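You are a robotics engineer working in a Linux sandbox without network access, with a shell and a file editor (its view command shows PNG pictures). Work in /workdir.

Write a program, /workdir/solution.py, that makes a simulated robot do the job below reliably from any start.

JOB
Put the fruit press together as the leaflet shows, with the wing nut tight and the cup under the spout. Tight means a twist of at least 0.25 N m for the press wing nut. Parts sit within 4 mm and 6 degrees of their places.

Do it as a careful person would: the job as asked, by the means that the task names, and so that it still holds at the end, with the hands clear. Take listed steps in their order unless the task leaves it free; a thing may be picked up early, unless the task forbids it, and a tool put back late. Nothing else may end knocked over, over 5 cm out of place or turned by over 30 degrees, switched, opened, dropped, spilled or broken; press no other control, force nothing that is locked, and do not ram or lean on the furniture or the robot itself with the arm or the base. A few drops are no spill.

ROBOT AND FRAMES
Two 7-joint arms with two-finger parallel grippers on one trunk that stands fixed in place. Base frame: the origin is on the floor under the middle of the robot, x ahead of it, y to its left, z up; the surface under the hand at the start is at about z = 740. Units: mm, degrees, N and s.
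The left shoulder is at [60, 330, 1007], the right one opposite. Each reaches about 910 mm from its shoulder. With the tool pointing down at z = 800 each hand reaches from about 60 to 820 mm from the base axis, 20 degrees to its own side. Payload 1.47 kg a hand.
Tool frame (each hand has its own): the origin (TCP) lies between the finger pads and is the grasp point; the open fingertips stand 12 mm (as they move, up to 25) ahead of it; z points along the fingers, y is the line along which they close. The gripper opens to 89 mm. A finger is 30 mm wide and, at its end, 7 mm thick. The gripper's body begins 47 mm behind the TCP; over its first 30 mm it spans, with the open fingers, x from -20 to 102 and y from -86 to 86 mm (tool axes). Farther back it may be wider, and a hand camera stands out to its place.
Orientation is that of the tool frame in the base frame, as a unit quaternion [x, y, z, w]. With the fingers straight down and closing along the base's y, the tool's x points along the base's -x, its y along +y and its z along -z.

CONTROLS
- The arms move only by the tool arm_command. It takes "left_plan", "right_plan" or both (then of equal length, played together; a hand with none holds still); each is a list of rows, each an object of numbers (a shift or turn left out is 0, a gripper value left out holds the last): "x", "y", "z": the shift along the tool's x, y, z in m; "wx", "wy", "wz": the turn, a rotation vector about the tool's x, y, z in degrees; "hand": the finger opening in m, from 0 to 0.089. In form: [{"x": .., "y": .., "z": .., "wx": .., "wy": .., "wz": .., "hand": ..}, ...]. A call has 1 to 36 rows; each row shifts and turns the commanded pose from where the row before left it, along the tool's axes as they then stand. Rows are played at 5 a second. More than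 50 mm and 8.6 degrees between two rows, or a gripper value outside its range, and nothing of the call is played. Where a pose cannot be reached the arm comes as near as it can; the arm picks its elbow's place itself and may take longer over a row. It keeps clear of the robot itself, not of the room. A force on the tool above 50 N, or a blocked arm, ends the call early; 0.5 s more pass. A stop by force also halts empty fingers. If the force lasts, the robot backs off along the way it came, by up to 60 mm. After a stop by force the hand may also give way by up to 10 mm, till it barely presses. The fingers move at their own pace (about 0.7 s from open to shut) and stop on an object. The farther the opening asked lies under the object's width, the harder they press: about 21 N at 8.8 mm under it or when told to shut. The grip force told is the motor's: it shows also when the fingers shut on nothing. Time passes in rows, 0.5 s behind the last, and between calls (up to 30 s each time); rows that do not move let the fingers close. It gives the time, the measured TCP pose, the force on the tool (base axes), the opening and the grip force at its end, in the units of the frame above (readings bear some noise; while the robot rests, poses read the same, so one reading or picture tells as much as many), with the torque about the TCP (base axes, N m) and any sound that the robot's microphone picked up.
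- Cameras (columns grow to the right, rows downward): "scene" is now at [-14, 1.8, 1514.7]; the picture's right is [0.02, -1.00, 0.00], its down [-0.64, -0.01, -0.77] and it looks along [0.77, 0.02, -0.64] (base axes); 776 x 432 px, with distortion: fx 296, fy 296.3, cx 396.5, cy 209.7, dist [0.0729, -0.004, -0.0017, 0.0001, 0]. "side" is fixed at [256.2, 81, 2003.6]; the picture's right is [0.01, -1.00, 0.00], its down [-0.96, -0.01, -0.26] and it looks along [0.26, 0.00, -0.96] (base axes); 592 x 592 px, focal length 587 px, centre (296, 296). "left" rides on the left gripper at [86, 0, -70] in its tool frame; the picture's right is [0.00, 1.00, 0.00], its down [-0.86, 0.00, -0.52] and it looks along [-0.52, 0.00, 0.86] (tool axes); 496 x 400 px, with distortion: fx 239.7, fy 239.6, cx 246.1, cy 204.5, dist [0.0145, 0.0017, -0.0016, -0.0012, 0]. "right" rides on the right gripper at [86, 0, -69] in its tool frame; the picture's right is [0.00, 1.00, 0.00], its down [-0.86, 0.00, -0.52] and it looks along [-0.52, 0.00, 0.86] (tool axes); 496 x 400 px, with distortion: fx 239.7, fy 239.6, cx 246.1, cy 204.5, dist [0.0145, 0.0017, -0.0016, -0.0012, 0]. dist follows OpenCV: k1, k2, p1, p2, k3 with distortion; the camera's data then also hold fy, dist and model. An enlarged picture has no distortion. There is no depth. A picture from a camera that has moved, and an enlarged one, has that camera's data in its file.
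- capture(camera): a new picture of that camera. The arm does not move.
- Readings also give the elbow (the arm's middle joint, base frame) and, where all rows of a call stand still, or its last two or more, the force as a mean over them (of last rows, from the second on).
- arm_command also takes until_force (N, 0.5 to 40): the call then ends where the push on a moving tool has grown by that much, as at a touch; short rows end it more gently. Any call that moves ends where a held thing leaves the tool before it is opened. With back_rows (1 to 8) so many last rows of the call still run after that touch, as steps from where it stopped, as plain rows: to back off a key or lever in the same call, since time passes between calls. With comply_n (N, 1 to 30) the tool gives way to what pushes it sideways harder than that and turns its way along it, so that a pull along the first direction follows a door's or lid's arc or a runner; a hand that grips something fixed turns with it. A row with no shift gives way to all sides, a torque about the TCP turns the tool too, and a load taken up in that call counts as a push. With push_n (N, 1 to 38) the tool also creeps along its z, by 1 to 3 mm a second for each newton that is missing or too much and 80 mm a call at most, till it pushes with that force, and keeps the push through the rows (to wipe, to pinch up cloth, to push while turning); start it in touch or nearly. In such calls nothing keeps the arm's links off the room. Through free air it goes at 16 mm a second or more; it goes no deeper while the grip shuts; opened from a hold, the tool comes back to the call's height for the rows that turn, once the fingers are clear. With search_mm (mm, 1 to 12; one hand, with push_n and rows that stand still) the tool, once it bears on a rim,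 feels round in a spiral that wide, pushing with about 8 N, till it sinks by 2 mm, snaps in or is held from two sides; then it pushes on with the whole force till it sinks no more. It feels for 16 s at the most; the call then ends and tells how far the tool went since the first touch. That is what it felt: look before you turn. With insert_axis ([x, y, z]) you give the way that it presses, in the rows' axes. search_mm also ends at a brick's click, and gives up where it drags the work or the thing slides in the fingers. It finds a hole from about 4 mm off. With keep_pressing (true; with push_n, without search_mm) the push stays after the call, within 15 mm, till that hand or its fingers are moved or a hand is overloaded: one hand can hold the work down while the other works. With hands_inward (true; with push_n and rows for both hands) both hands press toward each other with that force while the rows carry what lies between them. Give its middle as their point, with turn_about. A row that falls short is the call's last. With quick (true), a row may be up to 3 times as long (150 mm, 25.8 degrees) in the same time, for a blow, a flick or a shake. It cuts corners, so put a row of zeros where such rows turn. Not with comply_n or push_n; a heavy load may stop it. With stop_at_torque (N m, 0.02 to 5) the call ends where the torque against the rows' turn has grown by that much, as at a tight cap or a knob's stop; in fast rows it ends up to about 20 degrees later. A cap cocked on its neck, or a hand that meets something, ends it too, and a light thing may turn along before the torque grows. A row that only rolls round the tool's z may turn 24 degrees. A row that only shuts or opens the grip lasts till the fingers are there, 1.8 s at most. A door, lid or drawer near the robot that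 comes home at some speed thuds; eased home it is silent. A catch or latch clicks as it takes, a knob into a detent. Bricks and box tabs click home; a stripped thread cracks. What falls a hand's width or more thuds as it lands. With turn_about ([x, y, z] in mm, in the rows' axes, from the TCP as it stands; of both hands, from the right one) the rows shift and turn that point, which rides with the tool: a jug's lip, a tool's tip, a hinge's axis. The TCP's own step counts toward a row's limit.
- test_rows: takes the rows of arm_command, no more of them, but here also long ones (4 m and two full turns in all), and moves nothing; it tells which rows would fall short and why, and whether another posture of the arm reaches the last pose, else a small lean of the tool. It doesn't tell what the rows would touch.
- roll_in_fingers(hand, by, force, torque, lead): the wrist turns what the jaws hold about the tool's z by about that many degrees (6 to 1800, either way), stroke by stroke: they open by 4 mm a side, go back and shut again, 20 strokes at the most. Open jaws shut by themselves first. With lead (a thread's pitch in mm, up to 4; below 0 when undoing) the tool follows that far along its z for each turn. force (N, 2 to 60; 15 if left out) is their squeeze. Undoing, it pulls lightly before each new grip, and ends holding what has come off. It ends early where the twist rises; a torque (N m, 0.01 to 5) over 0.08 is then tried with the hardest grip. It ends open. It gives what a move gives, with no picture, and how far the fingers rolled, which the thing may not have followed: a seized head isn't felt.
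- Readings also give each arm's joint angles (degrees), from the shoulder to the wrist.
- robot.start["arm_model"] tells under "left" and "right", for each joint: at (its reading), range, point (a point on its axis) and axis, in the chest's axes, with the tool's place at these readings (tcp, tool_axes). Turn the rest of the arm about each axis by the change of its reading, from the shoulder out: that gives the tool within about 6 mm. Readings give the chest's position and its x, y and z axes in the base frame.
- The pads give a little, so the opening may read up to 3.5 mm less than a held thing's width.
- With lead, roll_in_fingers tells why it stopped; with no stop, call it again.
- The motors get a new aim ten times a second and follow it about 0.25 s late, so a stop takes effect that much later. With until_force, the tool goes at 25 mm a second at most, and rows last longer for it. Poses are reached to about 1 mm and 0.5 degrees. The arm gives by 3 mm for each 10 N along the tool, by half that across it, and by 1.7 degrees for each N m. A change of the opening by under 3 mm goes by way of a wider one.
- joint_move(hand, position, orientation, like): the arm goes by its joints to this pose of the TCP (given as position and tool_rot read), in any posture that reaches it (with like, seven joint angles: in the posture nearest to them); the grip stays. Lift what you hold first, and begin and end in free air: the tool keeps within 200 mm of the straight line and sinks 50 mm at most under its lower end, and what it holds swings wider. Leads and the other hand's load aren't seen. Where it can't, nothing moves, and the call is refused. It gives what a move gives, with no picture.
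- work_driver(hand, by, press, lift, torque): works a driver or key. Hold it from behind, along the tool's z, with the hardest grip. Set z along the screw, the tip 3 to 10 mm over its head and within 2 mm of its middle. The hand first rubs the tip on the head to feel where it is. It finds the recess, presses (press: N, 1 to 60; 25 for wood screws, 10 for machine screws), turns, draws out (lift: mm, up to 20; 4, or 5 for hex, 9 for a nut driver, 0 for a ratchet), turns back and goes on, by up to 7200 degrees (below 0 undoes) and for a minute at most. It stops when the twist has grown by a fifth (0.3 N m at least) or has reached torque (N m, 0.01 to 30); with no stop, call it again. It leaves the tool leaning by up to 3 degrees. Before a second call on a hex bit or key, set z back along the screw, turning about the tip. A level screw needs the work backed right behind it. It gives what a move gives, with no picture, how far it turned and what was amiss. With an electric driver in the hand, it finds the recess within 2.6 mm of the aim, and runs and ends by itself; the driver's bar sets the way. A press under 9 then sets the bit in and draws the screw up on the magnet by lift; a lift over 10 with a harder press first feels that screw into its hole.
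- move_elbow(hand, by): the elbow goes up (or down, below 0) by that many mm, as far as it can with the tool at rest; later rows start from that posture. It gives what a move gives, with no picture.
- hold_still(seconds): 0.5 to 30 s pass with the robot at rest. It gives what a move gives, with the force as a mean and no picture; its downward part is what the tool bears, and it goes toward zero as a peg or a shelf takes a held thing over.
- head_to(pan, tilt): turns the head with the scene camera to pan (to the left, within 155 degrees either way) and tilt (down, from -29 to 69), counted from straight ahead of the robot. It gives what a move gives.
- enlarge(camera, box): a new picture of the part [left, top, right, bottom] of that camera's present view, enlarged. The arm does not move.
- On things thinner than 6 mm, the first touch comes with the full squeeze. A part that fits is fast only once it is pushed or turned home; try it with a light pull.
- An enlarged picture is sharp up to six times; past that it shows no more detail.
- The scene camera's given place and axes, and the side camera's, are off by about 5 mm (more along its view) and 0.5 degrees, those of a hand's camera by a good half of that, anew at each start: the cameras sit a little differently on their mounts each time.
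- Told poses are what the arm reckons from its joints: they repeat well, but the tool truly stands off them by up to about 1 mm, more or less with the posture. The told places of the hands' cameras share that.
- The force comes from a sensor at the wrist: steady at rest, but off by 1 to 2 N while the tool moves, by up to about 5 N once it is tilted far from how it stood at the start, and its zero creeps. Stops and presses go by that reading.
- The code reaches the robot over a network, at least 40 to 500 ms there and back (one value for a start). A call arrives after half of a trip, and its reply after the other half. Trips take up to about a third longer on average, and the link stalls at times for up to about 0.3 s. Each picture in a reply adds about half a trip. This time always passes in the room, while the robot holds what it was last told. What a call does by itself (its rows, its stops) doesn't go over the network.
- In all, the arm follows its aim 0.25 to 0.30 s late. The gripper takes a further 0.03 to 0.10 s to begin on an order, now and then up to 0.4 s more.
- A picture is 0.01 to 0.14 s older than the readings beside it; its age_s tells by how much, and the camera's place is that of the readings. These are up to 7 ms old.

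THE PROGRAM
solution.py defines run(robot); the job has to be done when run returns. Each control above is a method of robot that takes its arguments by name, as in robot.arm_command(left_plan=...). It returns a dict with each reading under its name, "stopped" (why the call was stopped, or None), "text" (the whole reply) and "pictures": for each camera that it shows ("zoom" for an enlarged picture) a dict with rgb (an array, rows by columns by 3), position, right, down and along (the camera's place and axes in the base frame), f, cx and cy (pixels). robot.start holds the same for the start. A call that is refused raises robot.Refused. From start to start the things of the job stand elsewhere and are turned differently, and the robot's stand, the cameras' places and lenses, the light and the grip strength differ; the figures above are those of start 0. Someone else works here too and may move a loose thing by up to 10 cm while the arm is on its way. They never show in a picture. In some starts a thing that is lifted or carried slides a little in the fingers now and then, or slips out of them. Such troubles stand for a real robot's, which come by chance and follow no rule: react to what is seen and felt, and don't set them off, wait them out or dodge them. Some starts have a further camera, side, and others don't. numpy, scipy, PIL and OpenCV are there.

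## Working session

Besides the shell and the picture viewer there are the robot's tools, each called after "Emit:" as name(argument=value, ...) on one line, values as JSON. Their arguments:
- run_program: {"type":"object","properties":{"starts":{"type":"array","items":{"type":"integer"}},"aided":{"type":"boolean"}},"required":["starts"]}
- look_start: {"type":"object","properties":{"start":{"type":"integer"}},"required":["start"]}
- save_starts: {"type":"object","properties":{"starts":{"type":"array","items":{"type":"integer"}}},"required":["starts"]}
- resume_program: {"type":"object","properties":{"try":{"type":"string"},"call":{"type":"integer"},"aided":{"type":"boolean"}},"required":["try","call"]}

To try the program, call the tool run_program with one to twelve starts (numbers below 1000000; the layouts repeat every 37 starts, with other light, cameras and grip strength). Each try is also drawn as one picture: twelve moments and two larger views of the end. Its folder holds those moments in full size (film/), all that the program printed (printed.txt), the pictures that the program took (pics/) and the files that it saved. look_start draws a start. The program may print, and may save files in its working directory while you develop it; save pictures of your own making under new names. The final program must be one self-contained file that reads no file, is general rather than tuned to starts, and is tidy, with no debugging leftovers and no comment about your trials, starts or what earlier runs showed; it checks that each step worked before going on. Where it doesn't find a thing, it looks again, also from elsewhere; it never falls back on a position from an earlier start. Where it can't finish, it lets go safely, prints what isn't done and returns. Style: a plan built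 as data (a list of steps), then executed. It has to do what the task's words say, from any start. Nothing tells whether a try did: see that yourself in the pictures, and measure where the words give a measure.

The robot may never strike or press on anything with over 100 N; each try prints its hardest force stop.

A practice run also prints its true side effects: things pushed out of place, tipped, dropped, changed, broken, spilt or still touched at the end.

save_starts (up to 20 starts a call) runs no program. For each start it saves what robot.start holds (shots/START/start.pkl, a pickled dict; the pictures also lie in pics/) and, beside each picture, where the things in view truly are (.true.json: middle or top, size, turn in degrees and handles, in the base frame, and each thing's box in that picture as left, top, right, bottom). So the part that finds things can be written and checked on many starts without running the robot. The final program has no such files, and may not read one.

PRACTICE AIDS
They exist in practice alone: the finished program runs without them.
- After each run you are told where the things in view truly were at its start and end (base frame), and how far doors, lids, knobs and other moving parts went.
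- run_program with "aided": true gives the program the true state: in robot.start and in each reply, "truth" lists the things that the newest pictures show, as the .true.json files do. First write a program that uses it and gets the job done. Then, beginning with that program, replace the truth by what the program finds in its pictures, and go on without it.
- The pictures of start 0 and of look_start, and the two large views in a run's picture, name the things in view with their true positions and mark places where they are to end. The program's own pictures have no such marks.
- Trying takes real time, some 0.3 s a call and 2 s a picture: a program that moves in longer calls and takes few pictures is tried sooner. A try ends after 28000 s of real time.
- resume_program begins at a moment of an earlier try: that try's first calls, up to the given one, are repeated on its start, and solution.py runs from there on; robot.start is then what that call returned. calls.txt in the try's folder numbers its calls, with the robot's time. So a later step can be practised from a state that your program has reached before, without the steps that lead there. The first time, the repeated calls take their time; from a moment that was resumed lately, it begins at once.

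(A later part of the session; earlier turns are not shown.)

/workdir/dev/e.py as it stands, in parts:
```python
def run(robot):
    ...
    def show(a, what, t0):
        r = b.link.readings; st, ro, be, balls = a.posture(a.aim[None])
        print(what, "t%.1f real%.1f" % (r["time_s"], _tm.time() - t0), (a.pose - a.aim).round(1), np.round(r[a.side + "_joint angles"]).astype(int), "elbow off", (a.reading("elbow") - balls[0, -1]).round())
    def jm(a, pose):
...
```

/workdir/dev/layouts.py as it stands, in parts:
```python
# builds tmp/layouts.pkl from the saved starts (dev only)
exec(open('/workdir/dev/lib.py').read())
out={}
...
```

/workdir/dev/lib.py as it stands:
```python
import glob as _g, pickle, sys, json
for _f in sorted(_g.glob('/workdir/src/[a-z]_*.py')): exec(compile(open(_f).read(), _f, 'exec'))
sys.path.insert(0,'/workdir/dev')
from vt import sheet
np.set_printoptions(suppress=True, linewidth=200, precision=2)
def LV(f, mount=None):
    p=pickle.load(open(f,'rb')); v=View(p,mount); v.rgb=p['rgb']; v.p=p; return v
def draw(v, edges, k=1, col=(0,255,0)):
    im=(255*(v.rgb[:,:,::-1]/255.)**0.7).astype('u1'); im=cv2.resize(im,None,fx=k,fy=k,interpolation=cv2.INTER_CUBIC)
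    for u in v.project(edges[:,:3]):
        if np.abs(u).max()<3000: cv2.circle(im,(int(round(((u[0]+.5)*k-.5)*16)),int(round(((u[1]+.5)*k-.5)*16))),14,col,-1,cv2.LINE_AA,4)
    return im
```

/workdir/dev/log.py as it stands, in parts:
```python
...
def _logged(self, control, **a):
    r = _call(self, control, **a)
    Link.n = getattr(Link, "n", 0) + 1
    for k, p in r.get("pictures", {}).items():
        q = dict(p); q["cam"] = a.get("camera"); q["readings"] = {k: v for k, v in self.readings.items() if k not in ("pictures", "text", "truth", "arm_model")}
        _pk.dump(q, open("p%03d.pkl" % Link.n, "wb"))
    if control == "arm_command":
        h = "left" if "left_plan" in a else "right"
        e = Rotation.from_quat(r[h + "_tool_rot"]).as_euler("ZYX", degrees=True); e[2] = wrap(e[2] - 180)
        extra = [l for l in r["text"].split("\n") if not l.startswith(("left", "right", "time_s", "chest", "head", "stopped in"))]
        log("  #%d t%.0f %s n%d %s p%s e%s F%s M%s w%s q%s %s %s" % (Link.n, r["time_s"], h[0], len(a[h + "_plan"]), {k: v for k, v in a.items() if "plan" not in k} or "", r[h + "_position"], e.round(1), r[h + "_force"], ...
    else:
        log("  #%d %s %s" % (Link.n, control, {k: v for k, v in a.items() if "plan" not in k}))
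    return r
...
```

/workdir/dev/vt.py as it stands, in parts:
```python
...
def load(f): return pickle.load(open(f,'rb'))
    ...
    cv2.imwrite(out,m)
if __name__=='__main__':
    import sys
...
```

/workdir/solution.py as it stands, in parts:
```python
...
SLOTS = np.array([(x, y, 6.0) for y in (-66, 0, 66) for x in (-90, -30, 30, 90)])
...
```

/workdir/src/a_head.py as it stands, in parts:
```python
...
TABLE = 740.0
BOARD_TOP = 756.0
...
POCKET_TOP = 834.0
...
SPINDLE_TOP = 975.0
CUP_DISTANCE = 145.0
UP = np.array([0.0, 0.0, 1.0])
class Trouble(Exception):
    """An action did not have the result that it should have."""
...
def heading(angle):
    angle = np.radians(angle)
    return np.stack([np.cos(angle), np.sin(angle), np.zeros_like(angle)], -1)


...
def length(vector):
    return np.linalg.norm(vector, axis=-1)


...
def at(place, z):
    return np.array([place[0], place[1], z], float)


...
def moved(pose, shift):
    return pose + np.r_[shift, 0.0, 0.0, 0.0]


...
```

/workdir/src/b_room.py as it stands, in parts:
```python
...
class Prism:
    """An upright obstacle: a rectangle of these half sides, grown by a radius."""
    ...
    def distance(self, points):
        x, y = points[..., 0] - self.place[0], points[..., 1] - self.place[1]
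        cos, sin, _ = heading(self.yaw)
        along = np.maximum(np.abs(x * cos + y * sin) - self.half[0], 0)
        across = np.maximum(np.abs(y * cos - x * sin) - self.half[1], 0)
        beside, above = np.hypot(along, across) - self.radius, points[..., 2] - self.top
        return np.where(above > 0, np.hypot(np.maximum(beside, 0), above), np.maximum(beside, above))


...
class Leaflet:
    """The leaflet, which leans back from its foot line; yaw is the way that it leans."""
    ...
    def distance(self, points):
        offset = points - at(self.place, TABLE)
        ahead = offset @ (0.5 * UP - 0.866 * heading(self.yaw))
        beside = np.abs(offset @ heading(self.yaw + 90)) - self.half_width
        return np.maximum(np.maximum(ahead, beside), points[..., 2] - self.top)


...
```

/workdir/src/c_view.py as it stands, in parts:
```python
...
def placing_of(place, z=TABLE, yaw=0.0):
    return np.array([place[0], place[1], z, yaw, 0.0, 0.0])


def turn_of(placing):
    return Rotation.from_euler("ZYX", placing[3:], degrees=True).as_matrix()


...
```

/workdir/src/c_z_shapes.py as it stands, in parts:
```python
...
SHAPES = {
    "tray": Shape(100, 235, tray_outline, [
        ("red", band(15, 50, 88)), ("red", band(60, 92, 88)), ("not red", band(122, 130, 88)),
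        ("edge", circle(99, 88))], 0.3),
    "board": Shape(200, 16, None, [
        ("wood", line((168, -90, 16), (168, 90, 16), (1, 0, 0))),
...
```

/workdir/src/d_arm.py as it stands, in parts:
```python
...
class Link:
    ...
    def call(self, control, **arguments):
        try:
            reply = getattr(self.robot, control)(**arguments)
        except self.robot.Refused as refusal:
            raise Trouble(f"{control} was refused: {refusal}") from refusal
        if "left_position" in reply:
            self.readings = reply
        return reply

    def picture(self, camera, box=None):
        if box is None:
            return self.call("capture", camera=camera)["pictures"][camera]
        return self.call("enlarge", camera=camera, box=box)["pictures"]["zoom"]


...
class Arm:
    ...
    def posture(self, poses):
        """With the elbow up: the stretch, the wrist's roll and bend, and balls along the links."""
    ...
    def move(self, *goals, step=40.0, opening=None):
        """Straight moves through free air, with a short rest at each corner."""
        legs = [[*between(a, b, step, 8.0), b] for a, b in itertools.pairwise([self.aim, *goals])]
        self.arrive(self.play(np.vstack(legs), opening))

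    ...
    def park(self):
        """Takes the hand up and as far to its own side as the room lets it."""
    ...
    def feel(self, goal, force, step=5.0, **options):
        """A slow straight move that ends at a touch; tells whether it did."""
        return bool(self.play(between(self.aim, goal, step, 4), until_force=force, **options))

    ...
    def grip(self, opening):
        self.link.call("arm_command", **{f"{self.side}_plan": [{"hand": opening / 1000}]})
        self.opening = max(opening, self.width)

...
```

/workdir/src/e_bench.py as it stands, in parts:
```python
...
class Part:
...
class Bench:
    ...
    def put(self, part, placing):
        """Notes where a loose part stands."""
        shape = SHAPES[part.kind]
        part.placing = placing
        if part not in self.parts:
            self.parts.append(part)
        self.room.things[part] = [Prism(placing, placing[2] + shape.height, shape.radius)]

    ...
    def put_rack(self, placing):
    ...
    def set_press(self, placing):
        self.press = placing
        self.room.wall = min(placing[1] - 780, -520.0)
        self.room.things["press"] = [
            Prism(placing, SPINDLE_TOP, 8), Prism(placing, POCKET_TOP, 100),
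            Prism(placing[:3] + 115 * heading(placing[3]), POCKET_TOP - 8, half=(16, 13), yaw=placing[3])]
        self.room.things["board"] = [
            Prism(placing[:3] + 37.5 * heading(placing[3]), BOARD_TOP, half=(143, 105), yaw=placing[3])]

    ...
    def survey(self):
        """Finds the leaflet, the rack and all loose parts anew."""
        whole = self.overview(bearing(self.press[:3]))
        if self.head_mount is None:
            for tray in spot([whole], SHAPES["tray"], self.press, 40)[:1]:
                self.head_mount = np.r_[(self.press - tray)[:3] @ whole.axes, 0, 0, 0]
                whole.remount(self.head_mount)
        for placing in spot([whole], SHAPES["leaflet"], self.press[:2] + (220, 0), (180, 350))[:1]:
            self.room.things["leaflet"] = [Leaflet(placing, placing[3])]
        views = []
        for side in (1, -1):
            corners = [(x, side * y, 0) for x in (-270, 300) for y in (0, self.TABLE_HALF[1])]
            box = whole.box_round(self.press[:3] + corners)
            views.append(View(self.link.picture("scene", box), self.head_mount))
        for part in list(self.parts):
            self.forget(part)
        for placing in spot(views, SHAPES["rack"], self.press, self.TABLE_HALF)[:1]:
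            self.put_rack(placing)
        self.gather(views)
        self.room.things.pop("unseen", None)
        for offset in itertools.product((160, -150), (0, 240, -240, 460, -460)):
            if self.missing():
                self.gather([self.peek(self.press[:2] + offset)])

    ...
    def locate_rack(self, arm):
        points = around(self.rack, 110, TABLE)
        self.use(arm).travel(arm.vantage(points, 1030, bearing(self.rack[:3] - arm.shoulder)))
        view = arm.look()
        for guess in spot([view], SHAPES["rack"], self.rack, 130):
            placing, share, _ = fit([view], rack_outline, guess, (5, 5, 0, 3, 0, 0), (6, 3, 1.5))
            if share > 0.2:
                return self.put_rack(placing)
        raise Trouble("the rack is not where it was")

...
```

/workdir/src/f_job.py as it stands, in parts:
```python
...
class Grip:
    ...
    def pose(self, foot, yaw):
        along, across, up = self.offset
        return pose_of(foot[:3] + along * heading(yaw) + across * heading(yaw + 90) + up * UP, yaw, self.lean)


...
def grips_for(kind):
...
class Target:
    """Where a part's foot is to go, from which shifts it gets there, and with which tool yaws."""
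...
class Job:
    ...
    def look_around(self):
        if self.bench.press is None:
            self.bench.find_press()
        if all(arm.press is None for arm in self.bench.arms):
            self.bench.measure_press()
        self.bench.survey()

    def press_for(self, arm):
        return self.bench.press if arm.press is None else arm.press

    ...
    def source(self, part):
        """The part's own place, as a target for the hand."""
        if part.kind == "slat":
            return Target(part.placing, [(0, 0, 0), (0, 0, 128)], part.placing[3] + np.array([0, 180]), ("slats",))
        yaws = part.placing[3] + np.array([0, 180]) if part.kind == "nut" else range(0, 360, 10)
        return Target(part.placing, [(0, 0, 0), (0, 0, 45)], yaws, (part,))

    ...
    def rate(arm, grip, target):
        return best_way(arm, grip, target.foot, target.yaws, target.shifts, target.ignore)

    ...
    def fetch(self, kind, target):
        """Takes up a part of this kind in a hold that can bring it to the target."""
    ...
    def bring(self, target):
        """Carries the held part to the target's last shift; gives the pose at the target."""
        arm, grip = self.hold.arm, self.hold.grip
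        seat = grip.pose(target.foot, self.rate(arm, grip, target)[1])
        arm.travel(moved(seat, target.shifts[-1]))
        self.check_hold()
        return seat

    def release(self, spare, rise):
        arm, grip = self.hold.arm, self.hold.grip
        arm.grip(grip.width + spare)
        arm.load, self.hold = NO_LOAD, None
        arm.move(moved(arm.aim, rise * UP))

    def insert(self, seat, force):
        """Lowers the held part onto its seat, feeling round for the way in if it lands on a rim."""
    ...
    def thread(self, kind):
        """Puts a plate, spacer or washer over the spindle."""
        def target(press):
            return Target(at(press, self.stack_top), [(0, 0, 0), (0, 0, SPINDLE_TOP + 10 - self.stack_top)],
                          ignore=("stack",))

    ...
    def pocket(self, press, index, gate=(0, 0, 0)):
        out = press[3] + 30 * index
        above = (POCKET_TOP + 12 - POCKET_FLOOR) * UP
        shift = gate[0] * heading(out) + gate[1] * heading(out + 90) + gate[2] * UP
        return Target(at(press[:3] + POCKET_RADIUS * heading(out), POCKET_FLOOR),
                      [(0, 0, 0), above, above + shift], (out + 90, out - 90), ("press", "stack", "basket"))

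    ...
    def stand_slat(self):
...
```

```bash
cd /workdir && cat >> src/f_job.py <<'E'

    def fit_hoop(self):
        def target(press):
            return Target(at(press, HOOP_FOOT), [(0, 0, 0), (0, 0, SPINDLE_TOP + 12 - HOOP_FOOT)],
                          ignore=("press", "stack", "basket"))

        arm = self.fetch("hoop", target(self.bench.press))
        seat = self.bring(target(self.press_for(arm)))
        self.insert(seat, 8)
        self.bench.wanted["hoop"] -= 1
        self.room.things["basket"] = [Prism(self.bench.press, HOOP_FOOT + 15, 83)]
        self.release(9, 60)

    def start_nut(self):
        def target(press):
            return Target(at(press, SPINDLE_TOP - 2), [(0, 0, 0), (0, 0, 12)], ignore=("press", "stack"))

        arm = self.fetch("nut", target(self.bench.press))
        seat = self.bring(target(self.press_for(arm)))
        return seat

    def set_cup(self):
        def target(press):
            out = heading(press[3])
            return Target(at(press[:3] + CUP_DISTANCE * out, BOARD_TOP), [(0, 0, 0), 24 * out, 24 * out + 30 * UP],
                          ignore=("board",))

        arm = self.fetch("cup", target(self.bench.press))
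        place = target(self.press_for(arm))
        seat = self.bring(place)
        arm.feel(moved(seat, place.shifts[1] - 5 * UP), 2, step=2.5)
        seat[2] = arm.pose[2] + 1.2
        arm.move(moved(seat, place.shifts[1]))
        if arm.feel(seat, 4):
            raise Trouble("the cup does not go under the spout")
        arm.feel(moved(seat, -4 * UP), 2, step=1.5)
        self.bench.wanted["cup"] -= 1
        self.room.things["cup"] = [Prism(place.foot, BOARD_TOP + 52, 27)]
        self.release(26, 40)

    def clear_hands(self):
        for arm in self.bench.arms:
            arm.park()
E
sed -i 's/^CUP_DISTANCE = 145.0/HOOP_FOOT = 921.0\nCUP_DISTANCE = 145.0/' src/a_head.py
python3 - <<'E'
s=open('/workdir/src/e_bench.py').read()
s=s.replace('''        for placing in spot(views, SHAPES["rack"], self.press, self.TABLE_HALF)[:1]:
            self.put_rack(placing)
''','''        for placing in spot(views, SHAPES["rack"], self.press, self.TABLE_HALF):
            if self.room.things["board"][0].distance(placing[:3]) > 50:
                self.put_rack(placing)
                break
''')
s=s.replace('''            if share > 0.2:''','''            if share > 0.2 and self.room.things["board"][0].distance(placing[:3]) > 50:''')
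open('/workdir/src/e_bench.py','w').write(s)
s=open('/workdir/src/b_room.py').read()
s=s.replace("np.maximum(beside, above))","beside)")
open('/workdir/src/b_room.py','w').write(s)
E
cat > dev/dry.py <<'E'
# kinematic dry run of the planning on saved layouts (dev only): python3 dev/dry.py seed jitter starts...
exec(open('/workdir/dev/lib.py').read())
import time, copy, traceback
LAY=pickle.load(open('/workdir/tmp/layouts.pkl','rb'))
class Fake:
    class Refused(Exception): pass
    def __init__(s,n):
        s.start=pickle.load(open(f'/workdir/shots/{n}/start.pkl','rb')); s.r={k:v for k,v in s.start.items() if k!='pictures'}; s.t=0; s.calls=0; s.pics=0
    def out(s,stopped=None):
        s.calls+=1; s.t+=0.9
        for a in s.job.bench.arms:
            s.r[a.side+'_elbow']=np.array(a.posture(a.aim[None])[3][0,-1]); s.r[a.side+'_joint angles']=[0]*7
        return dict(s.r,stopped=stopped)
    def arm_command(s,**k):
        for h in('left','right'):
            for row in k.get(h+'_plan',[]):
                R=Rotation.from_quat(s.r[h+'_tool_rot']); d=np.array([row.get(c,0) for c in 'xyz'])*1000; w=np.array([row.get('w'+c,0) for c in 'xyz'])
                assert length(d)<=50 and (length(w)<=8.6 or length(w[:2])<1e-6 and abs(w[2])<=24),(d,w)
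                s.r[h+'_position']=s.r[h+'_position']+R.apply(d); s.r[h+'_tool_rot']=(R*Rotation.from_rotvec(w,degrees=True)).as_quat(); s.t+=max(0.2,length(d)/25*('until_force' in k))
                if 'hand' in row: s.r[h+'_grip_width']=row['hand']*1000 or s.w
        return s.out()
    def joint_move(s,hand,position,orientation,like): s.r[hand+'_position']=np.array(position); s.r[hand+'_tool_rot']=orientation; s.t+=2.5; return s.out()
    def move_elbow(s,**k): s.t-=0.9; return s.out()
def stub(job,robot,d):
    b=job.bench
    def find_press():
        job.clear_hands(); b.set_press(d['press'].copy())
    def survey():
        job.clear_hands(); b.room.things.pop('unseen',None)
        for p in d['leaflet']: b.room.things['leaflet']=[Leaflet(p,p[3])]
        b.put_rack(d['rack'].copy())
        for k in b.wanted:
            for p in d[k]: b.put(Part(k,p),p.copy())
    b.find_press=find_press; b.survey=survey
    for a in b.arms:
        def look(points=None): robot.pics+=1
        a.look=look; a.search=lambda *x:None
    g=globals()
    def spot(views,shape,centre,half,z=TABLE): return [np.array(centre,float).copy()]
    g['spot']=spot; g['fit']=lambda views,outline,guess,freedom,spans=None,mount=None:(guess.copy(),1.0,mount)
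    take=Job.take
    def take2(hold,*a,**k):
        robot.w=hold.grip.width; job.note.append('%s%s%+d'%(hold.part.kind[:2],hold.arm.side[0].upper(),hold.grip.lean) if hold.part.kind!='slat' else '%s%s'%(hold.arm.side[0].upper(),hold.grip.lean or '')); return take(job,hold,*a,**k)
    job.take=take2; job.note=[]
def layout(n,rng,jit):
    d=copy.deepcopy(LAY[n])
    if n==4: d['cup']=[placing_of((225,-271))]
    if jit:
        sh=np.r_[rng.uniform(-jit,jit)*0.5,rng.uniform(-jit,jit)*1.5,0,0,0,0]
        for k,v in d.items():
            for p in (v if isinstance(v,list) else [v]): p+=sh
    return d
if __name__=='__main__':
    rng=np.random.default_rng(int(sys.argv[1]))
    for n in map(int,sys.argv[3:]):
        d=layout(n,rng,float(sys.argv[2])); robot=Fake(n); job=robot.job=Job(robot); stub(job,robot,d); t=time.time(); res='ok'
        exec(open('/workdir/dev/drysteps.py').read())
        print(n,d['press'][:2].round(),res,'sim%d calls%d pics%d cpu%d'%(robot.t,robot.calls,robot.pics,time.time()-t),' '.join(job.note),flush=True)
E
cat > dev/drysteps.py <<'E'
try:
    job.look_around()
    for k in ('plate','spacer','spacer','spacer'): job.thread(k)
    for _ in range(12): job.stand_slat()
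    job.fit_hoop(); job.thread('washer'); job.start_nut(); job.room.things['nut']=[Prism(d['press'],985,46)]; job.release(20,40); job.set_cup(); job.clear_hands()
except Trouble as e: res='TROUBLE '+str(e)
E
export OMP_NUM_THREADS=1 OPENBLAS_NUM_THREADS=1; (timeout 550 python3 dev/dry.py 0 0 0 1 2 3 4 5 6 7 8 9 > tmp/d1.txt 2>&1 &  timeout 550 python3 dev/dry.py 0 0 10 11 12 13 14 15 16 17 18 19 > tmp/d2.txt 2>&1; wait); cat tmp/d1.txt tmp/d2.txt
```

```text
0 [618. 170.] TROUBLE no hand can bring the plate to the press sim52 calls18 pics6 cpu0 
1 [460. -90.] TROUBLE no hand can bring the plate to the press sim47 calls16 pics6 cpu0 
2 [399. 286.] TROUBLE no hand can bring the plate to the press sim48 calls17 pics6 cpu0 
3 [450. 115.] TROUBLE no hand can bring the plate to the press sim48 calls16 pics6 cpu0 
4 [ 393. -329.] TROUBLE no hand can bring the plate to the press sim47 calls17 pics6 cpu0 
5 [504. 185.] TROUBLE no hand can bring the plate to the press sim50 calls18 pics6 cpu0 
6 [410. 260.] TROUBLE no hand can bring the plate to the press sim47 calls17 pics6 cpu0 
7 [ 666. -120.] TROUBLE no hand can bring the plate to the press sim50 calls18 pics6 cpu0 
8 [407. 201.] TROUBLE no hand can bring the plate to the press sim49 calls17 pics6 cpu0 
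9 [673.  -1.] TROUBLE no hand can bring the plate to the press sim57 calls19 pics6 cpu0 
10 [541. 210.] TROUBLE no hand can bring the plate to the press sim47 calls17 pics6 cpu0 
11 [404. 162.] TROUBLE no hand can bring the plate to the press sim47 calls16 pics6 cpu0 
12 [460. 310.] TROUBLE no hand can bring the plate to the press sim48 calls16 pics6 cpu0 
13 [442. 312.] TROUBLE no hand can bring the plate to the press sim47 calls16 pics6 cpu0 
14 [413.  74.] TROUBLE no hand can bring the plate to the press sim50 calls17 pics6 cpu0 
15 [498.  25.] TROUBLE no hand can bring the plate to the press sim59 calls18 pics6 cpu0 
16 [493. 207.] TROUBLE no hand can bring the plate to the press sim48 calls17 pics6 cpu0 
17 [516. 329.] TROUBLE no hand can bring the plate to the press sim47 calls17 pics6 cpu0 
18 [672.  34.] TROUBLE no hand can bring the plate to the press sim50 calls20 pics6 cpu0 
19 [517. 183.] TROUBLE no hand can bring the plate to the press sim48 calls17 pics6 cpu0 
```

```bash
cd /workdir && python3 - <<'E'
s=open('/workdir/src/b_room.py').read()
s=s.replace("above), beside)","above), np.maximum(beside, above))")
open('/workdir/src/b_room.py','w').write(s)
s=open('/workdir/src/e_bench.py').read()
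s=s.replace('''        self.room.things["press"] = [
            Prism(placing, SPINDLE_TOP, 8), Prism(placing, POCKET_TOP, 100),
''','''        self.room.things["spindle"] = [Prism(placing, SPINDLE_TOP, 7)]
        self.room.things["tray"] = [
            Prism(placing, POCKET_TOP, 100),
''')
open('/workdir/src/e_bench.py','w').write(s)
s=open('/workdir/src/f_job.py').read()
s=s.replace('ignore=("stack",))','ignore=("tray", "stack"))').replace('"press"','"spindle"')
open('/workdir/src/f_job.py','w').write(s)
E
cat > dev/dryall.sh <<'E'
#!/bin/bash
cd /workdir; export OMP_NUM_THREADS=1 OPENBLAS_NUM_THREADS=1
(timeout 560 python3 dev/dry.py $1 $2 0 2 4 6 7 8 10 12 14 16 > tmp/d1.txt 2>&1 &  timeout 560 python3 dev/dry.py $1 $2 1 3 5 9 11 13 15 17 18 19 > tmp/d2.txt 2>&1; wait); sort -n tmp/d1.txt tmp/d2.txt
E
chmod +x dev/dryall.sh; dev/dryall.sh 0 0
```

```text
0 [618. 170.] ok sim565 calls262 pics27 cpu18 plR+40 spR-50 spR-50 spR+40 L L L20 L20 L L L L L L L L hoR-25 waL-12 nuL+20 cuR+20
1 [460. -90.] ok sim522 calls263 pics27 cpu21 plR+40 spR-50 spR+40 spL+40 L R R R-12 L L L L L L L L hoR-12 waR+0 nuR+20 cuR+32
2 [399. 286.] TROUBLE the right hand has no clear way to [221. 292. 787. 130. -12.   0.] sim466 calls215 pics25 cpu24 plL+40 spL-50 spL-50 spL+40 L L L L L L L L L L L L hoL+0 waR-12
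3 [450. 115.] ok sim554 calls249 pics27 cpu24 plL+40 spL-50 spL-50 spL-12 L L L L L L L L L L L L hoR+0 waL+0 nuR-12 cuR+40
4 [ 393. -329.] TROUBLE the right hand cannot look at [ 237. -210.  834.] sim448 calls221 pics24 cpu22 plR+40 spR-50 spR+40 spR+40 R R R R-12 R R R R R R R-12 R20 hoR+0 waR+32
5 [504. 185.] ok sim544 calls253 pics27 cpu22 plL+40 spL-50 spL-50 spL+40 L L L L L L L L L L L L hoR+0 waR-12 nuL+32 cuL+20
6 [410. 260.] ok sim515 calls243 pics27 cpu27 plL+40 spL-50 spL+40 spL+0 L L-12 L L L L L L L L L L hoL+0 waL+20 nuL+0 cuL+20
7 [ 666. -120.] ok sim554 calls273 pics27 cpu18 plR+40 spR-50 spR+40 spR-38 L-25 L-25 L-25 R R-12 R-25 R-38 L-38 L-25 L20 L-50 R-25 hoR-12 waR-12 nuL-25 cuL-38
8 [407. 201.] ok sim538 calls254 pics27 cpu27 plL+40 spL-50 spL-50 spL-38 L L L L L L L L L L L L hoR+0 waL-12 nuL+32 cuL+20
9 [673.  -1.] TROUBLE no hand can bring a slat to the next pocket sim270 calls118 pics15 cpu9 plR+40 spR-50 spR-50 spR-38 L L L-12 L-25
10 [541. 210.] TROUBLE no hand can bring a slat to the next pocket sim240 calls107 pics14 cpu8 plL+40 spL-50 spR-50 spL-12 L L L
11 [404. 162.] ok sim545 calls256 pics27 cpu28 plL+40 spL-50 spL+40 spL-38 L L L32 L L L20 L L L-12 L L L hoR+0 waR+0 nuL+40 cuL+20
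12 [460. 310.] ok sim528 calls245 pics27 cpu26 plL+40 spL-50 spL+40 spL-12 L L L L L L L L L L L L hoL+0 waL-12 nuL+20 cuL+20
13 [442. 312.] ok sim526 calls256 pics27 cpu23 plL+40 spL-50 spR-50 spR+32 L L L L L L L L L L L L-12 hoL+0 waL-12 nuL+20 cuL+20
14 [413.  74.] ok sim556 calls254 pics27 cpu23 plR+40 spR-50 spR-50 spR+32 L L L L L L L L L L L L hoR-12 waL-12 nuR+0 cuR+40
15 [498.  25.] ok sim556 calls260 pics27 cpu25 plR+40 spR-50 spR+40 spR+40 L L L L-12 L L-12 L L L L L L hoR+0 waR-12 nuR+20 cuL+20
16 [493. 207.] ok sim536 calls250 pics27 cpu24 plL+40 spL-50 spR-50 spR+40 L L L L L L L L L L L L hoL+0 waL+0 nuL+20 cuL+20
17 [516. 329.] ok sim502 calls245 pics27 cpu23 plL+40 spL-50 spL+40 spL+20 L L L L L L L L L L L L hoL+0 waL+0 nuL+20 cuL+20
18 [672.  34.] ok sim545 calls275 pics27 cpu16 plR+40 spR-50 spR-50 spR+40 L L-12 L-12 L32 R-25 R-50 L-50 L-25 L-12 L-12 L L hoR+20 waR+20 nuL+20 cuL-38
19 [517. 183.] ok sim539 calls250 pics27 cpu24 plR+40 spR-50 spL-50 spL-12 L L L L L L L L L L L L hoL+0 waL-12 nuL+20 cuL+20
```

```bash
cd /workdir && cat > tmp/t.py <<'E'
__name__='x'; exec(open('/workdir/dev/dry.py').read())
for n in (9,10):
    d=layout(n,None,0); robot=Fake(n); job=robot.job=Job(robot); stub(job,robot,d); job.look_around(); print(n,d['press'],d['rack'],d['leaflet'])
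    for arm in job.bench.arms:
        for g in grips_for('slat'):
            if g.lean<35: print(arm.side[0],'%3d'%g.lean,'take',' '.join('%3d'%max(-99,job.rate(arm,g,job.source(s))[0]) for s in job.bench.slats),' put',' '.join('%3d'%max(-99,job.rate(arm,g,job.pocket(job.bench.press,i))[0]) for i in range(12)))
E
python3 tmp/t.py
```

```text
9 [673.22  -0.71 740.   165.     0.     0.  ] [697.   300.33 740.   -97.     0.     0.  ] [array([847.09, -54.29, 740.  ,   3.  ,   0.  ,   0.  ])]
l   0 take  45  45  45  45  15  25  29  28 -44 -35 -31 -32  put  45  28  -1 -35 -64 -81 -82 -67 -39  -5  26  45
l -12 take  45  45  45  45  26  30  29  30 -34 -30 -31 -31  put  45  45  45  17 -27 -68 -71 -32  12  45  45  45
l -25 take  45  45  45  45  35  34  27  30 -25 -26 -32 -29  put  45  45  26  38  10 -55 -62   3  41  25  45  45
l -38 take  45  45  45  45  42  37  26  31 -17 -22 -32 -28  put  45  35 -14   2  40 -44 -54  31   7 -17  29  45
l -50 take  45  45  45  45  45  39  26  32 -11 -19 -32 -26  put  45  36 -21 -12  45 -37 -48  45  -5 -23  28  45
l  20 take  45  45  45  45  32  32  28  30 -28 -28 -32 -30  put  45  45  -5  13  -3 -59 -65  -9  21 -14  45  45
l  32 take  45  45  45  45  39  35  27  31 -21 -24 -32 -28  put  45  40   3  17  27 -49 -57  19  21  -3  35  45
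r   0 take -99 -99 -99 -99 -99 -99 -99 -99 -99 -99 -99 -99  put  29  45  45  26  -4 -38 -66 -81 -80 -63 -34   0
r -12 take -99 -99 -99 -65 -99 -99 -99 -99 -99 -99 -99 -99  put  45  45  45  45  45  13 -31 -71 -67 -26  18  45
r -25 take -99 -99 -63 -21 -99 -99 -99 -66 -99 -99 -99 -99  put  45  45  45  45  25  41   3 -61 -54  11  38  26
r -38 take -99 -68 -24  16 -99 -99 -69 -30 -99 -99 -99 -81  put  35  45  45  28 -17   7  31 -53 -43  41   1 -14
r -50 take -84 -39   3  30 -99 -83 -42  -4 -99 -99 -91 -56  put  36  45  45  28 -23  -5  45 -48 -36  45 -12 -21
r  20 take -99 -99 -80 -37 -99 -99 -99 -82 -99 -99 -99 -99  put  45  45  45  45 -15  22  -9 -65 -58  -2  13  -4
r  32 take -99 -85 -40   0 -99 -99 -85 -46 -99 -99 -99 -95  put  40  45  45  34  -4  21  19 -57 -48  28  17   3
10 [ 540.83  210.24  740.   -110.      0.      0.  ] [653.5  506.83 740.   -83.     0.     0.  ] [array([815.09, 300.08, 740.  ,   0.  ,   0.  ,   0.  ])]
l   0 take  45  45  45  45  25  39  45  45 -33 -20 -11  -8  put  45  45  45  45  45  45  45  45  45  45  45  45
l -12 take  45  45  45  45  40  45  45  45 -19 -10  -7  -8  put  43  45  45  45  45  45  45  44  45  45  45  45
l -25 take  45  45  45  45  45  45  45  45  -5  -1  -3  -9  put   5  24  45  45  45  37   9  10  44  45  45  22
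l -38 take  45  45  45  45  45  45  45  45   6   5   0 -10  put -24   8  45  45  45  29 -13 -12  44  45  45   6
l -50 take  45  45  45  45  45  45  45  45  15  11   3 -10  put -27  12  45  45  45  35 -20  -9  45  45  45   9
l  20 take  45  45  45  45  45  45  45  45 -10  -4  -4  -9  put  45  45  45  45  45  45  45  45  45  45  45  45
l  32 take  45  45  45  45  45  45  45  45   1   2  -1 -10  put  30  16  45  45  45  31  20  45  45  45  45  45
r   0 take -99 -99 -99 -99 -99 -99 -99 -99 -99 -99 -99 -99  put  18  -3 -36 -69 -96 -99 -99 -85 -55 -20   8  22
r -12 take -99 -99 -99 -99 -99 -99 -99 -99 -99 -99 -99 -99  put  39  42  20 -19 -64 -99 -87 -44   0  33  44  30
r -25 take -99 -99 -99 -99 -99 -99 -99 -99 -99 -99 -99 -99  put  45  45  31  31 -32 -97 -69  -3  40  33  45  35
r -38 take -99 -99 -99 -99 -99 -99 -99 -99 -99 -99 -99 -99  put  45  22 -14  21  -6 -93 -55  29  -1  -4  45  39
r -50 take -99 -99 -99 -91 -99 -99 -99 -99 -99 -99 -99 -99  put  45  18 -32   5  11 -90 -44  43 -19 -15  45  41
r  20 take -99 -99 -99 -99 -99 -99 -99 -99 -99 -99 -99 -99  put  45  45 -28  12 -44 -99 -75 -18   0   8  45  33
r  32 take -99 -99 -99 -99 -99 -99 -99 -99 -99 -99 -99 -99  put  45  31 -24  34 -17 -94 -61  16  15  11  45  37
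```

```bash
cd /workdir && cat > tmp/t.py <<'E'
__name__='x'; exec(open('/workdir/dev/dry.py').read())
SH=np.array([[60,330],[60,-330]])
for n in range(20):
    d=layout(n,None,0); sl=[d['rack'][:3]+turn_of(d['rack'])@s for s in SLOTS]
    md=lambda p:length(SH-p[:2]).min()
    print(n,'press %d'%md(d['press']),'yaw',d['press'][3],'rack c %d far %d near %d'%(md(d['rack']),max(map(md,sl)),min(map(md,sl))),d['rack'][:2].round(),d['rack'][3],' '.join('%s %s'%(k[:2],[int(md(p)) for p in d[k]]) for k in ('plate','spacer','hoop','washer','nut','cup')))
E
python3 tmp/t.py
```

```text
0 press 580 yaw -90.0 rack c 538 far 625 near 462 [586. 445.] -89.0 pl [429] sp [430, 482, 648] ho [649] wa [723] nu [388] cu [508]
1 press 466 yaw -90.0 rack c 451 far 555 near 352 [489. 190.] -78.0 pl [308] sp [333, 554, 414] ho [475] wa [639] nu [341] cu [240]
2 press 341 yaw -90.0 rack c 427 far 530 near 329 [435. 535.] -90.0 pl [341] sp [391, 602, 543] ho [529] wa [167] nu [325] cu [501]
3 press 444 yaw -91.0 rack c 475 far 552 near 408 [534. 365.] -89.0 pl [300] sp [462, 390, 577] ho [535] wa [469] nu [248] cu [312]
4 press 333 yaw 86.0 rack c 541 far 609 near 437 [508.  26.] -89.0 pl [420] sp [294, 385, 458] ho [608] wa [214] nu [352] cu [175]
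5 press 467 yaw -89.0 rack c 453 far 541 near 377 [502. 430.] -89.0 pl [351] sp [498, 679, 393] ho [615] wa [286] nu [446] cu [330]
6 press 357 yaw -90.0 rack c 394 far 494 near 302 [404. 521.] -85.0 pl [269] sp [527, 425, 557] ho [425] wa [272] nu [587] cu [366]
7 press 640 yaw -180.0 rack c 599 far 690 near 515 [627. 135.] -93.0 pl [534] sp [683, 475, 496] ho [743] wa [425] nu [608] cu [391]
8 press 369 yaw -91.0 rack c 450 far 562 near 340 [482. 489.] -117.0 pl [368] sp [589, 575, 423] ho [591] wa [327] nu [254] cu [356]
9 press 696 yaw 165.0 rack c 637 far 715 near 570 [697. 300.] -97.0 pl [507] sp [721, 534, 478] ho [688] wa [479] nu [412] cu [403]
10 press 495 yaw -110.0 rack c 619 far 703 near 544 [654. 507.] -83.0 pl [513] sp [695, 576, 754] ho [799] wa [451] nu [412] cu [453]
11 press 383 yaw -90.0 rack c 349 far 444 near 267 [394. 431.] -91.0 pl [304] sp [345, 545, 462] ho [531] wa [204] nu [370] cu [299]
12 press 400 yaw -90.0 rack c 489 far 587 near 398 [478. 583.] -81.0 pl [474] sp [588, 332, 368] ho [606] wa [313] nu [390] cu [377]
13 press 382 yaw -93.0 rack c 550 far 657 near 444 [529. 618.] -95.0 pl [376] sp [570, 449, 713] ho [581] wa [399] nu [334] cu [276]
14 press 435 yaw -99.0 rack c 417 far 500 near 348 [477. 351.] -94.0 pl [366] sp [518, 256, 310] ho [428] wa [312] nu [245] cu [253]
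15 press 533 yaw -101.0 rack c 375 far 460 near 305 [435. 314.] -101.0 pl [290] sp [327, 403, 530] ho [507] wa [352] nu [352] cu [253]
16 press 449 yaw -88.0 rack c 418 far 518 near 327 [439. 509.] -88.0 pl [317] sp [276, 380, 588] ho [459] wa [547] nu [317] cu [463]
17 press 455 yaw -96.0 rack c 470 far 576 near 368 [457. 582.] -90.0 pl [398] sp [579, 268, 471] ho [526] wa [513] nu [345] cu [369]
18 press 680 yaw -166.0 rack c 484 far 573 near 408 [545. 330.] -78.0 pl [447] sp [630, 718, 500] ho [696] wa [462] nu [422] cu [405]
19 press 479 yaw -91.0 rack c 525 far 605 near 457 [573. 445.] -83.0 pl [349] sp [665, 335, 423] ho [528] wa [283] nu [322] cu [416]
```

```bash
cd /workdir && wc -l src/*.py dev/*.py && cat src/a_head.py src/b_room.py
```

```text
   87 src/a_head.py
   90 src/b_room.py
  249 src/c_view.py
  134 src/c_z_shapes.py
  297 src/d_arm.py
  201 src/e_bench.py
  297 src/f_job.py
   58 dev/dry.py
    6 dev/drysteps.py
   29 dev/e.py
   15 dev/layouts.py
   12 dev/lib.py
   22 dev/log.py
   23 dev/shape.py
   28 dev/vt.py
   77 dev/xcore.py
 1625 total
"""Puts the fruit press together in the order of its leaflet.

Lengths are in mm and angles in degrees, in the robot's base frame. A pose is an array
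[x, y, z, yaw, lean, roll]: yaw is the heading of the tool's x (the camera's side), lean tips the
hand's body toward that side, and roll turns it about its x. With both zero the tool points down.
"""
import itertools
import math
from collections.abc import Callable, Sequence
from dataclasses import dataclass, field

import cv2
import numpy as np
from scipy.ndimage import gaussian_filter1d
from scipy.optimize import least_squares, linear_sum_assignment
from scipy.spatial.transform import Rotation

TABLE = 740.0
BOARD_TOP = 756.0
TRAY_FLOOR = 810.0
POCKET_FLOOR = 815.0
POCKET_TOP = 834.0
POCKET_RADIUS = 70.0
SPINDLE_TOP = 975.0
HOOP_FOOT = 921.0
CUP_DISTANCE = 145.0
UP = np.array([0.0, 0.0, 1.0])


class Trouble(Exception):
    """An action did not have the result that it should have."""


# ---------------------------------------------------------------------------- geometry

def wrap(angle, period=360.0):
    return (angle + period / 2) % period - period / 2


def heading(angle):
    angle = np.radians(angle)
    return np.stack([np.cos(angle), np.sin(angle), np.zeros_like(angle)], -1)


def bearing(vector):
    return np.degrees(np.arctan2(vector[..., 1], vector[..., 0]))


def length(vector):
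    return np.linalg.norm(vector, axis=-1)


def unit(vector):
    return vector / np.maximum(length(vector), 1e-9)[..., None]


def dot(a, b):
    return (a * b).sum(-1)


def square_to(vector, axis):
    return unit(vector - dot(vector, axis)[..., None] * axis)


def at(place, z):
    return np.array([place[0], place[1], z], float)


def pose_of(position, yaw=0.0, lean=0.0):
    return np.array([*position, yaw, lean, 0.0], float)


def moved(pose, shift):
    return pose + np.r_[shift, 0.0, 0.0, 0.0]


def axes_of(pose):
    """The tool's axes, as columns, for one pose or for many."""
    return Rotation.from_euler("ZYX", pose[..., 3:] + [0, 0, 180], degrees=True).as_matrix()


def between(start, end, step, turn):
    """Poses along a straight move, its start left out."""
    change = end - start
    count = max(1, math.ceil(max(length(change[:3]) / step, np.abs(change[3:]).sum() / turn)))
    return start + np.arange(1, count + 1)[:, None] / count * change


# ---------------------------------------------------------------------------- shapes and room

def loft(*sections, spacing=18.0):
    """Points on a solid with rectangular sections (z, x from, x to, y from, y to)."""
    points = []
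    for first, last in itertools.pairwise(np.array(sections, float)):
        layers = math.ceil(abs(last[0] - first[0]) / spacing) + 1
        for z, x0, x1, y0, y1 in np.linspace(first, last, layers):
            xs = np.linspace(x0, x1, math.ceil(abs(x1 - x0) / spacing) + 1)
            ys = np.linspace(y0, y1, math.ceil(abs(y1 - y0) / spacing) + 1)
            points += [(x, y, z) for x in xs for y in ys if x in (x0, x1) or y in (y0, y1)]
    return np.array(points)


HAND_BODY = np.vstack([
    loft((-48, -19, 27, -50, 50), (-100, -30, 33, -50, 50), (-192, -37, 37, -46, 46), spacing=26),
    loft((-83, -56, -32, -16, 16), (-122, -56, -32, -16, 16)),
    loft((-68, 88, 98, -14, 14), (-84, 76, 110, -14, 14), (-100, 84, 102, -14, 14)),
    [(x, 0, -48) for x in (-8, 4, 16)] + [(50, 0, -112), (66, 0, -101)],
])


def fingertip(opening):
    """How far the fingertips stand ahead of the TCP."""
    return math.sqrt(55 ** 2 - (opening / 2 - 8.6) ** 2) - 29.7


def hand_points(opening):
    gap, tip = opening / 2, fingertip(opening)
    finger = np.vstack([
        loft((tip, -16, 16, gap, gap + 7), (tip - 10, -16, 16, gap, gap + 14),
             (tip - 46, -16, 16, gap, gap + 18)),
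        loft((tip - 46, -7, 7, gap + 18, gap + 20), (-36 - gap * 0.76, -7, 7, 50, 53 + gap * 0.74)),
    ])
    return np.vstack([HAND_BODY, finger, finger * [1, -1, 1]])


@dataclass
class Prism:
    """An upright obstacle: a rectangle of these half sides, grown by a radius."""
    place: np.ndarray
    top: float
    radius: float = 0.0
    half: tuple = (0.0, 0.0)
    yaw: float = 0.0

    def distance(self, points):
        x, y = points[..., 0] - self.place[0], points[..., 1] - self.place[1]
        cos, sin, _ = heading(self.yaw)
        along = np.maximum(np.abs(x * cos + y * sin) - self.half[0], 0)
        across = np.maximum(np.abs(y * cos - x * sin) - self.half[1], 0)
        beside, above = np.hypot(along, across) - self.radius, points[..., 2] - self.top
        return np.where(above > 0, np.hypot(np.maximum(beside, 0), above), np.maximum(beside, above))


@dataclass
class Leaflet:
    """The leaflet, which leans back from its foot line; yaw is the way that it leans."""
    place: np.ndarray
    yaw: float
    half_width: float = 230.0
    top: float = 1005.0

    def distance(self, points):
        offset = points - at(self.place, TABLE)
        ahead = offset @ (0.5 * UP - 0.866 * heading(self.yaw))
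        beside = np.abs(offset @ heading(self.yaw + 90)) - self.half_width
        return np.maximum(np.maximum(ahead, beside), points[..., 2] - self.top)


@dataclass
class Room:
    """What the arms have to keep clear of, by name."""
    things: dict = field(default_factory=dict)
    wall: float = -math.inf

    def clearance(self, points, radii, ignore=()):
        """The least gap for each set of balls (points: poses by balls by 3)."""
        gap = points[..., 1] - self.wall
        if "table" not in ignore:
            gap = np.minimum(gap, points[..., 2] - TABLE)
        gap = gap - radii
        low = (points[..., 2] - radii).min(0)
        for name, solids in self.things.items():
            for solid in solids if name not in ignore else ():
                near = low < solid.top + 40
                gap[:, near] = np.minimum(gap[:, near], solid.distance(points[:, near]) - radii[near])
        return np.minimum(gap.min(-1), 40.0)
```

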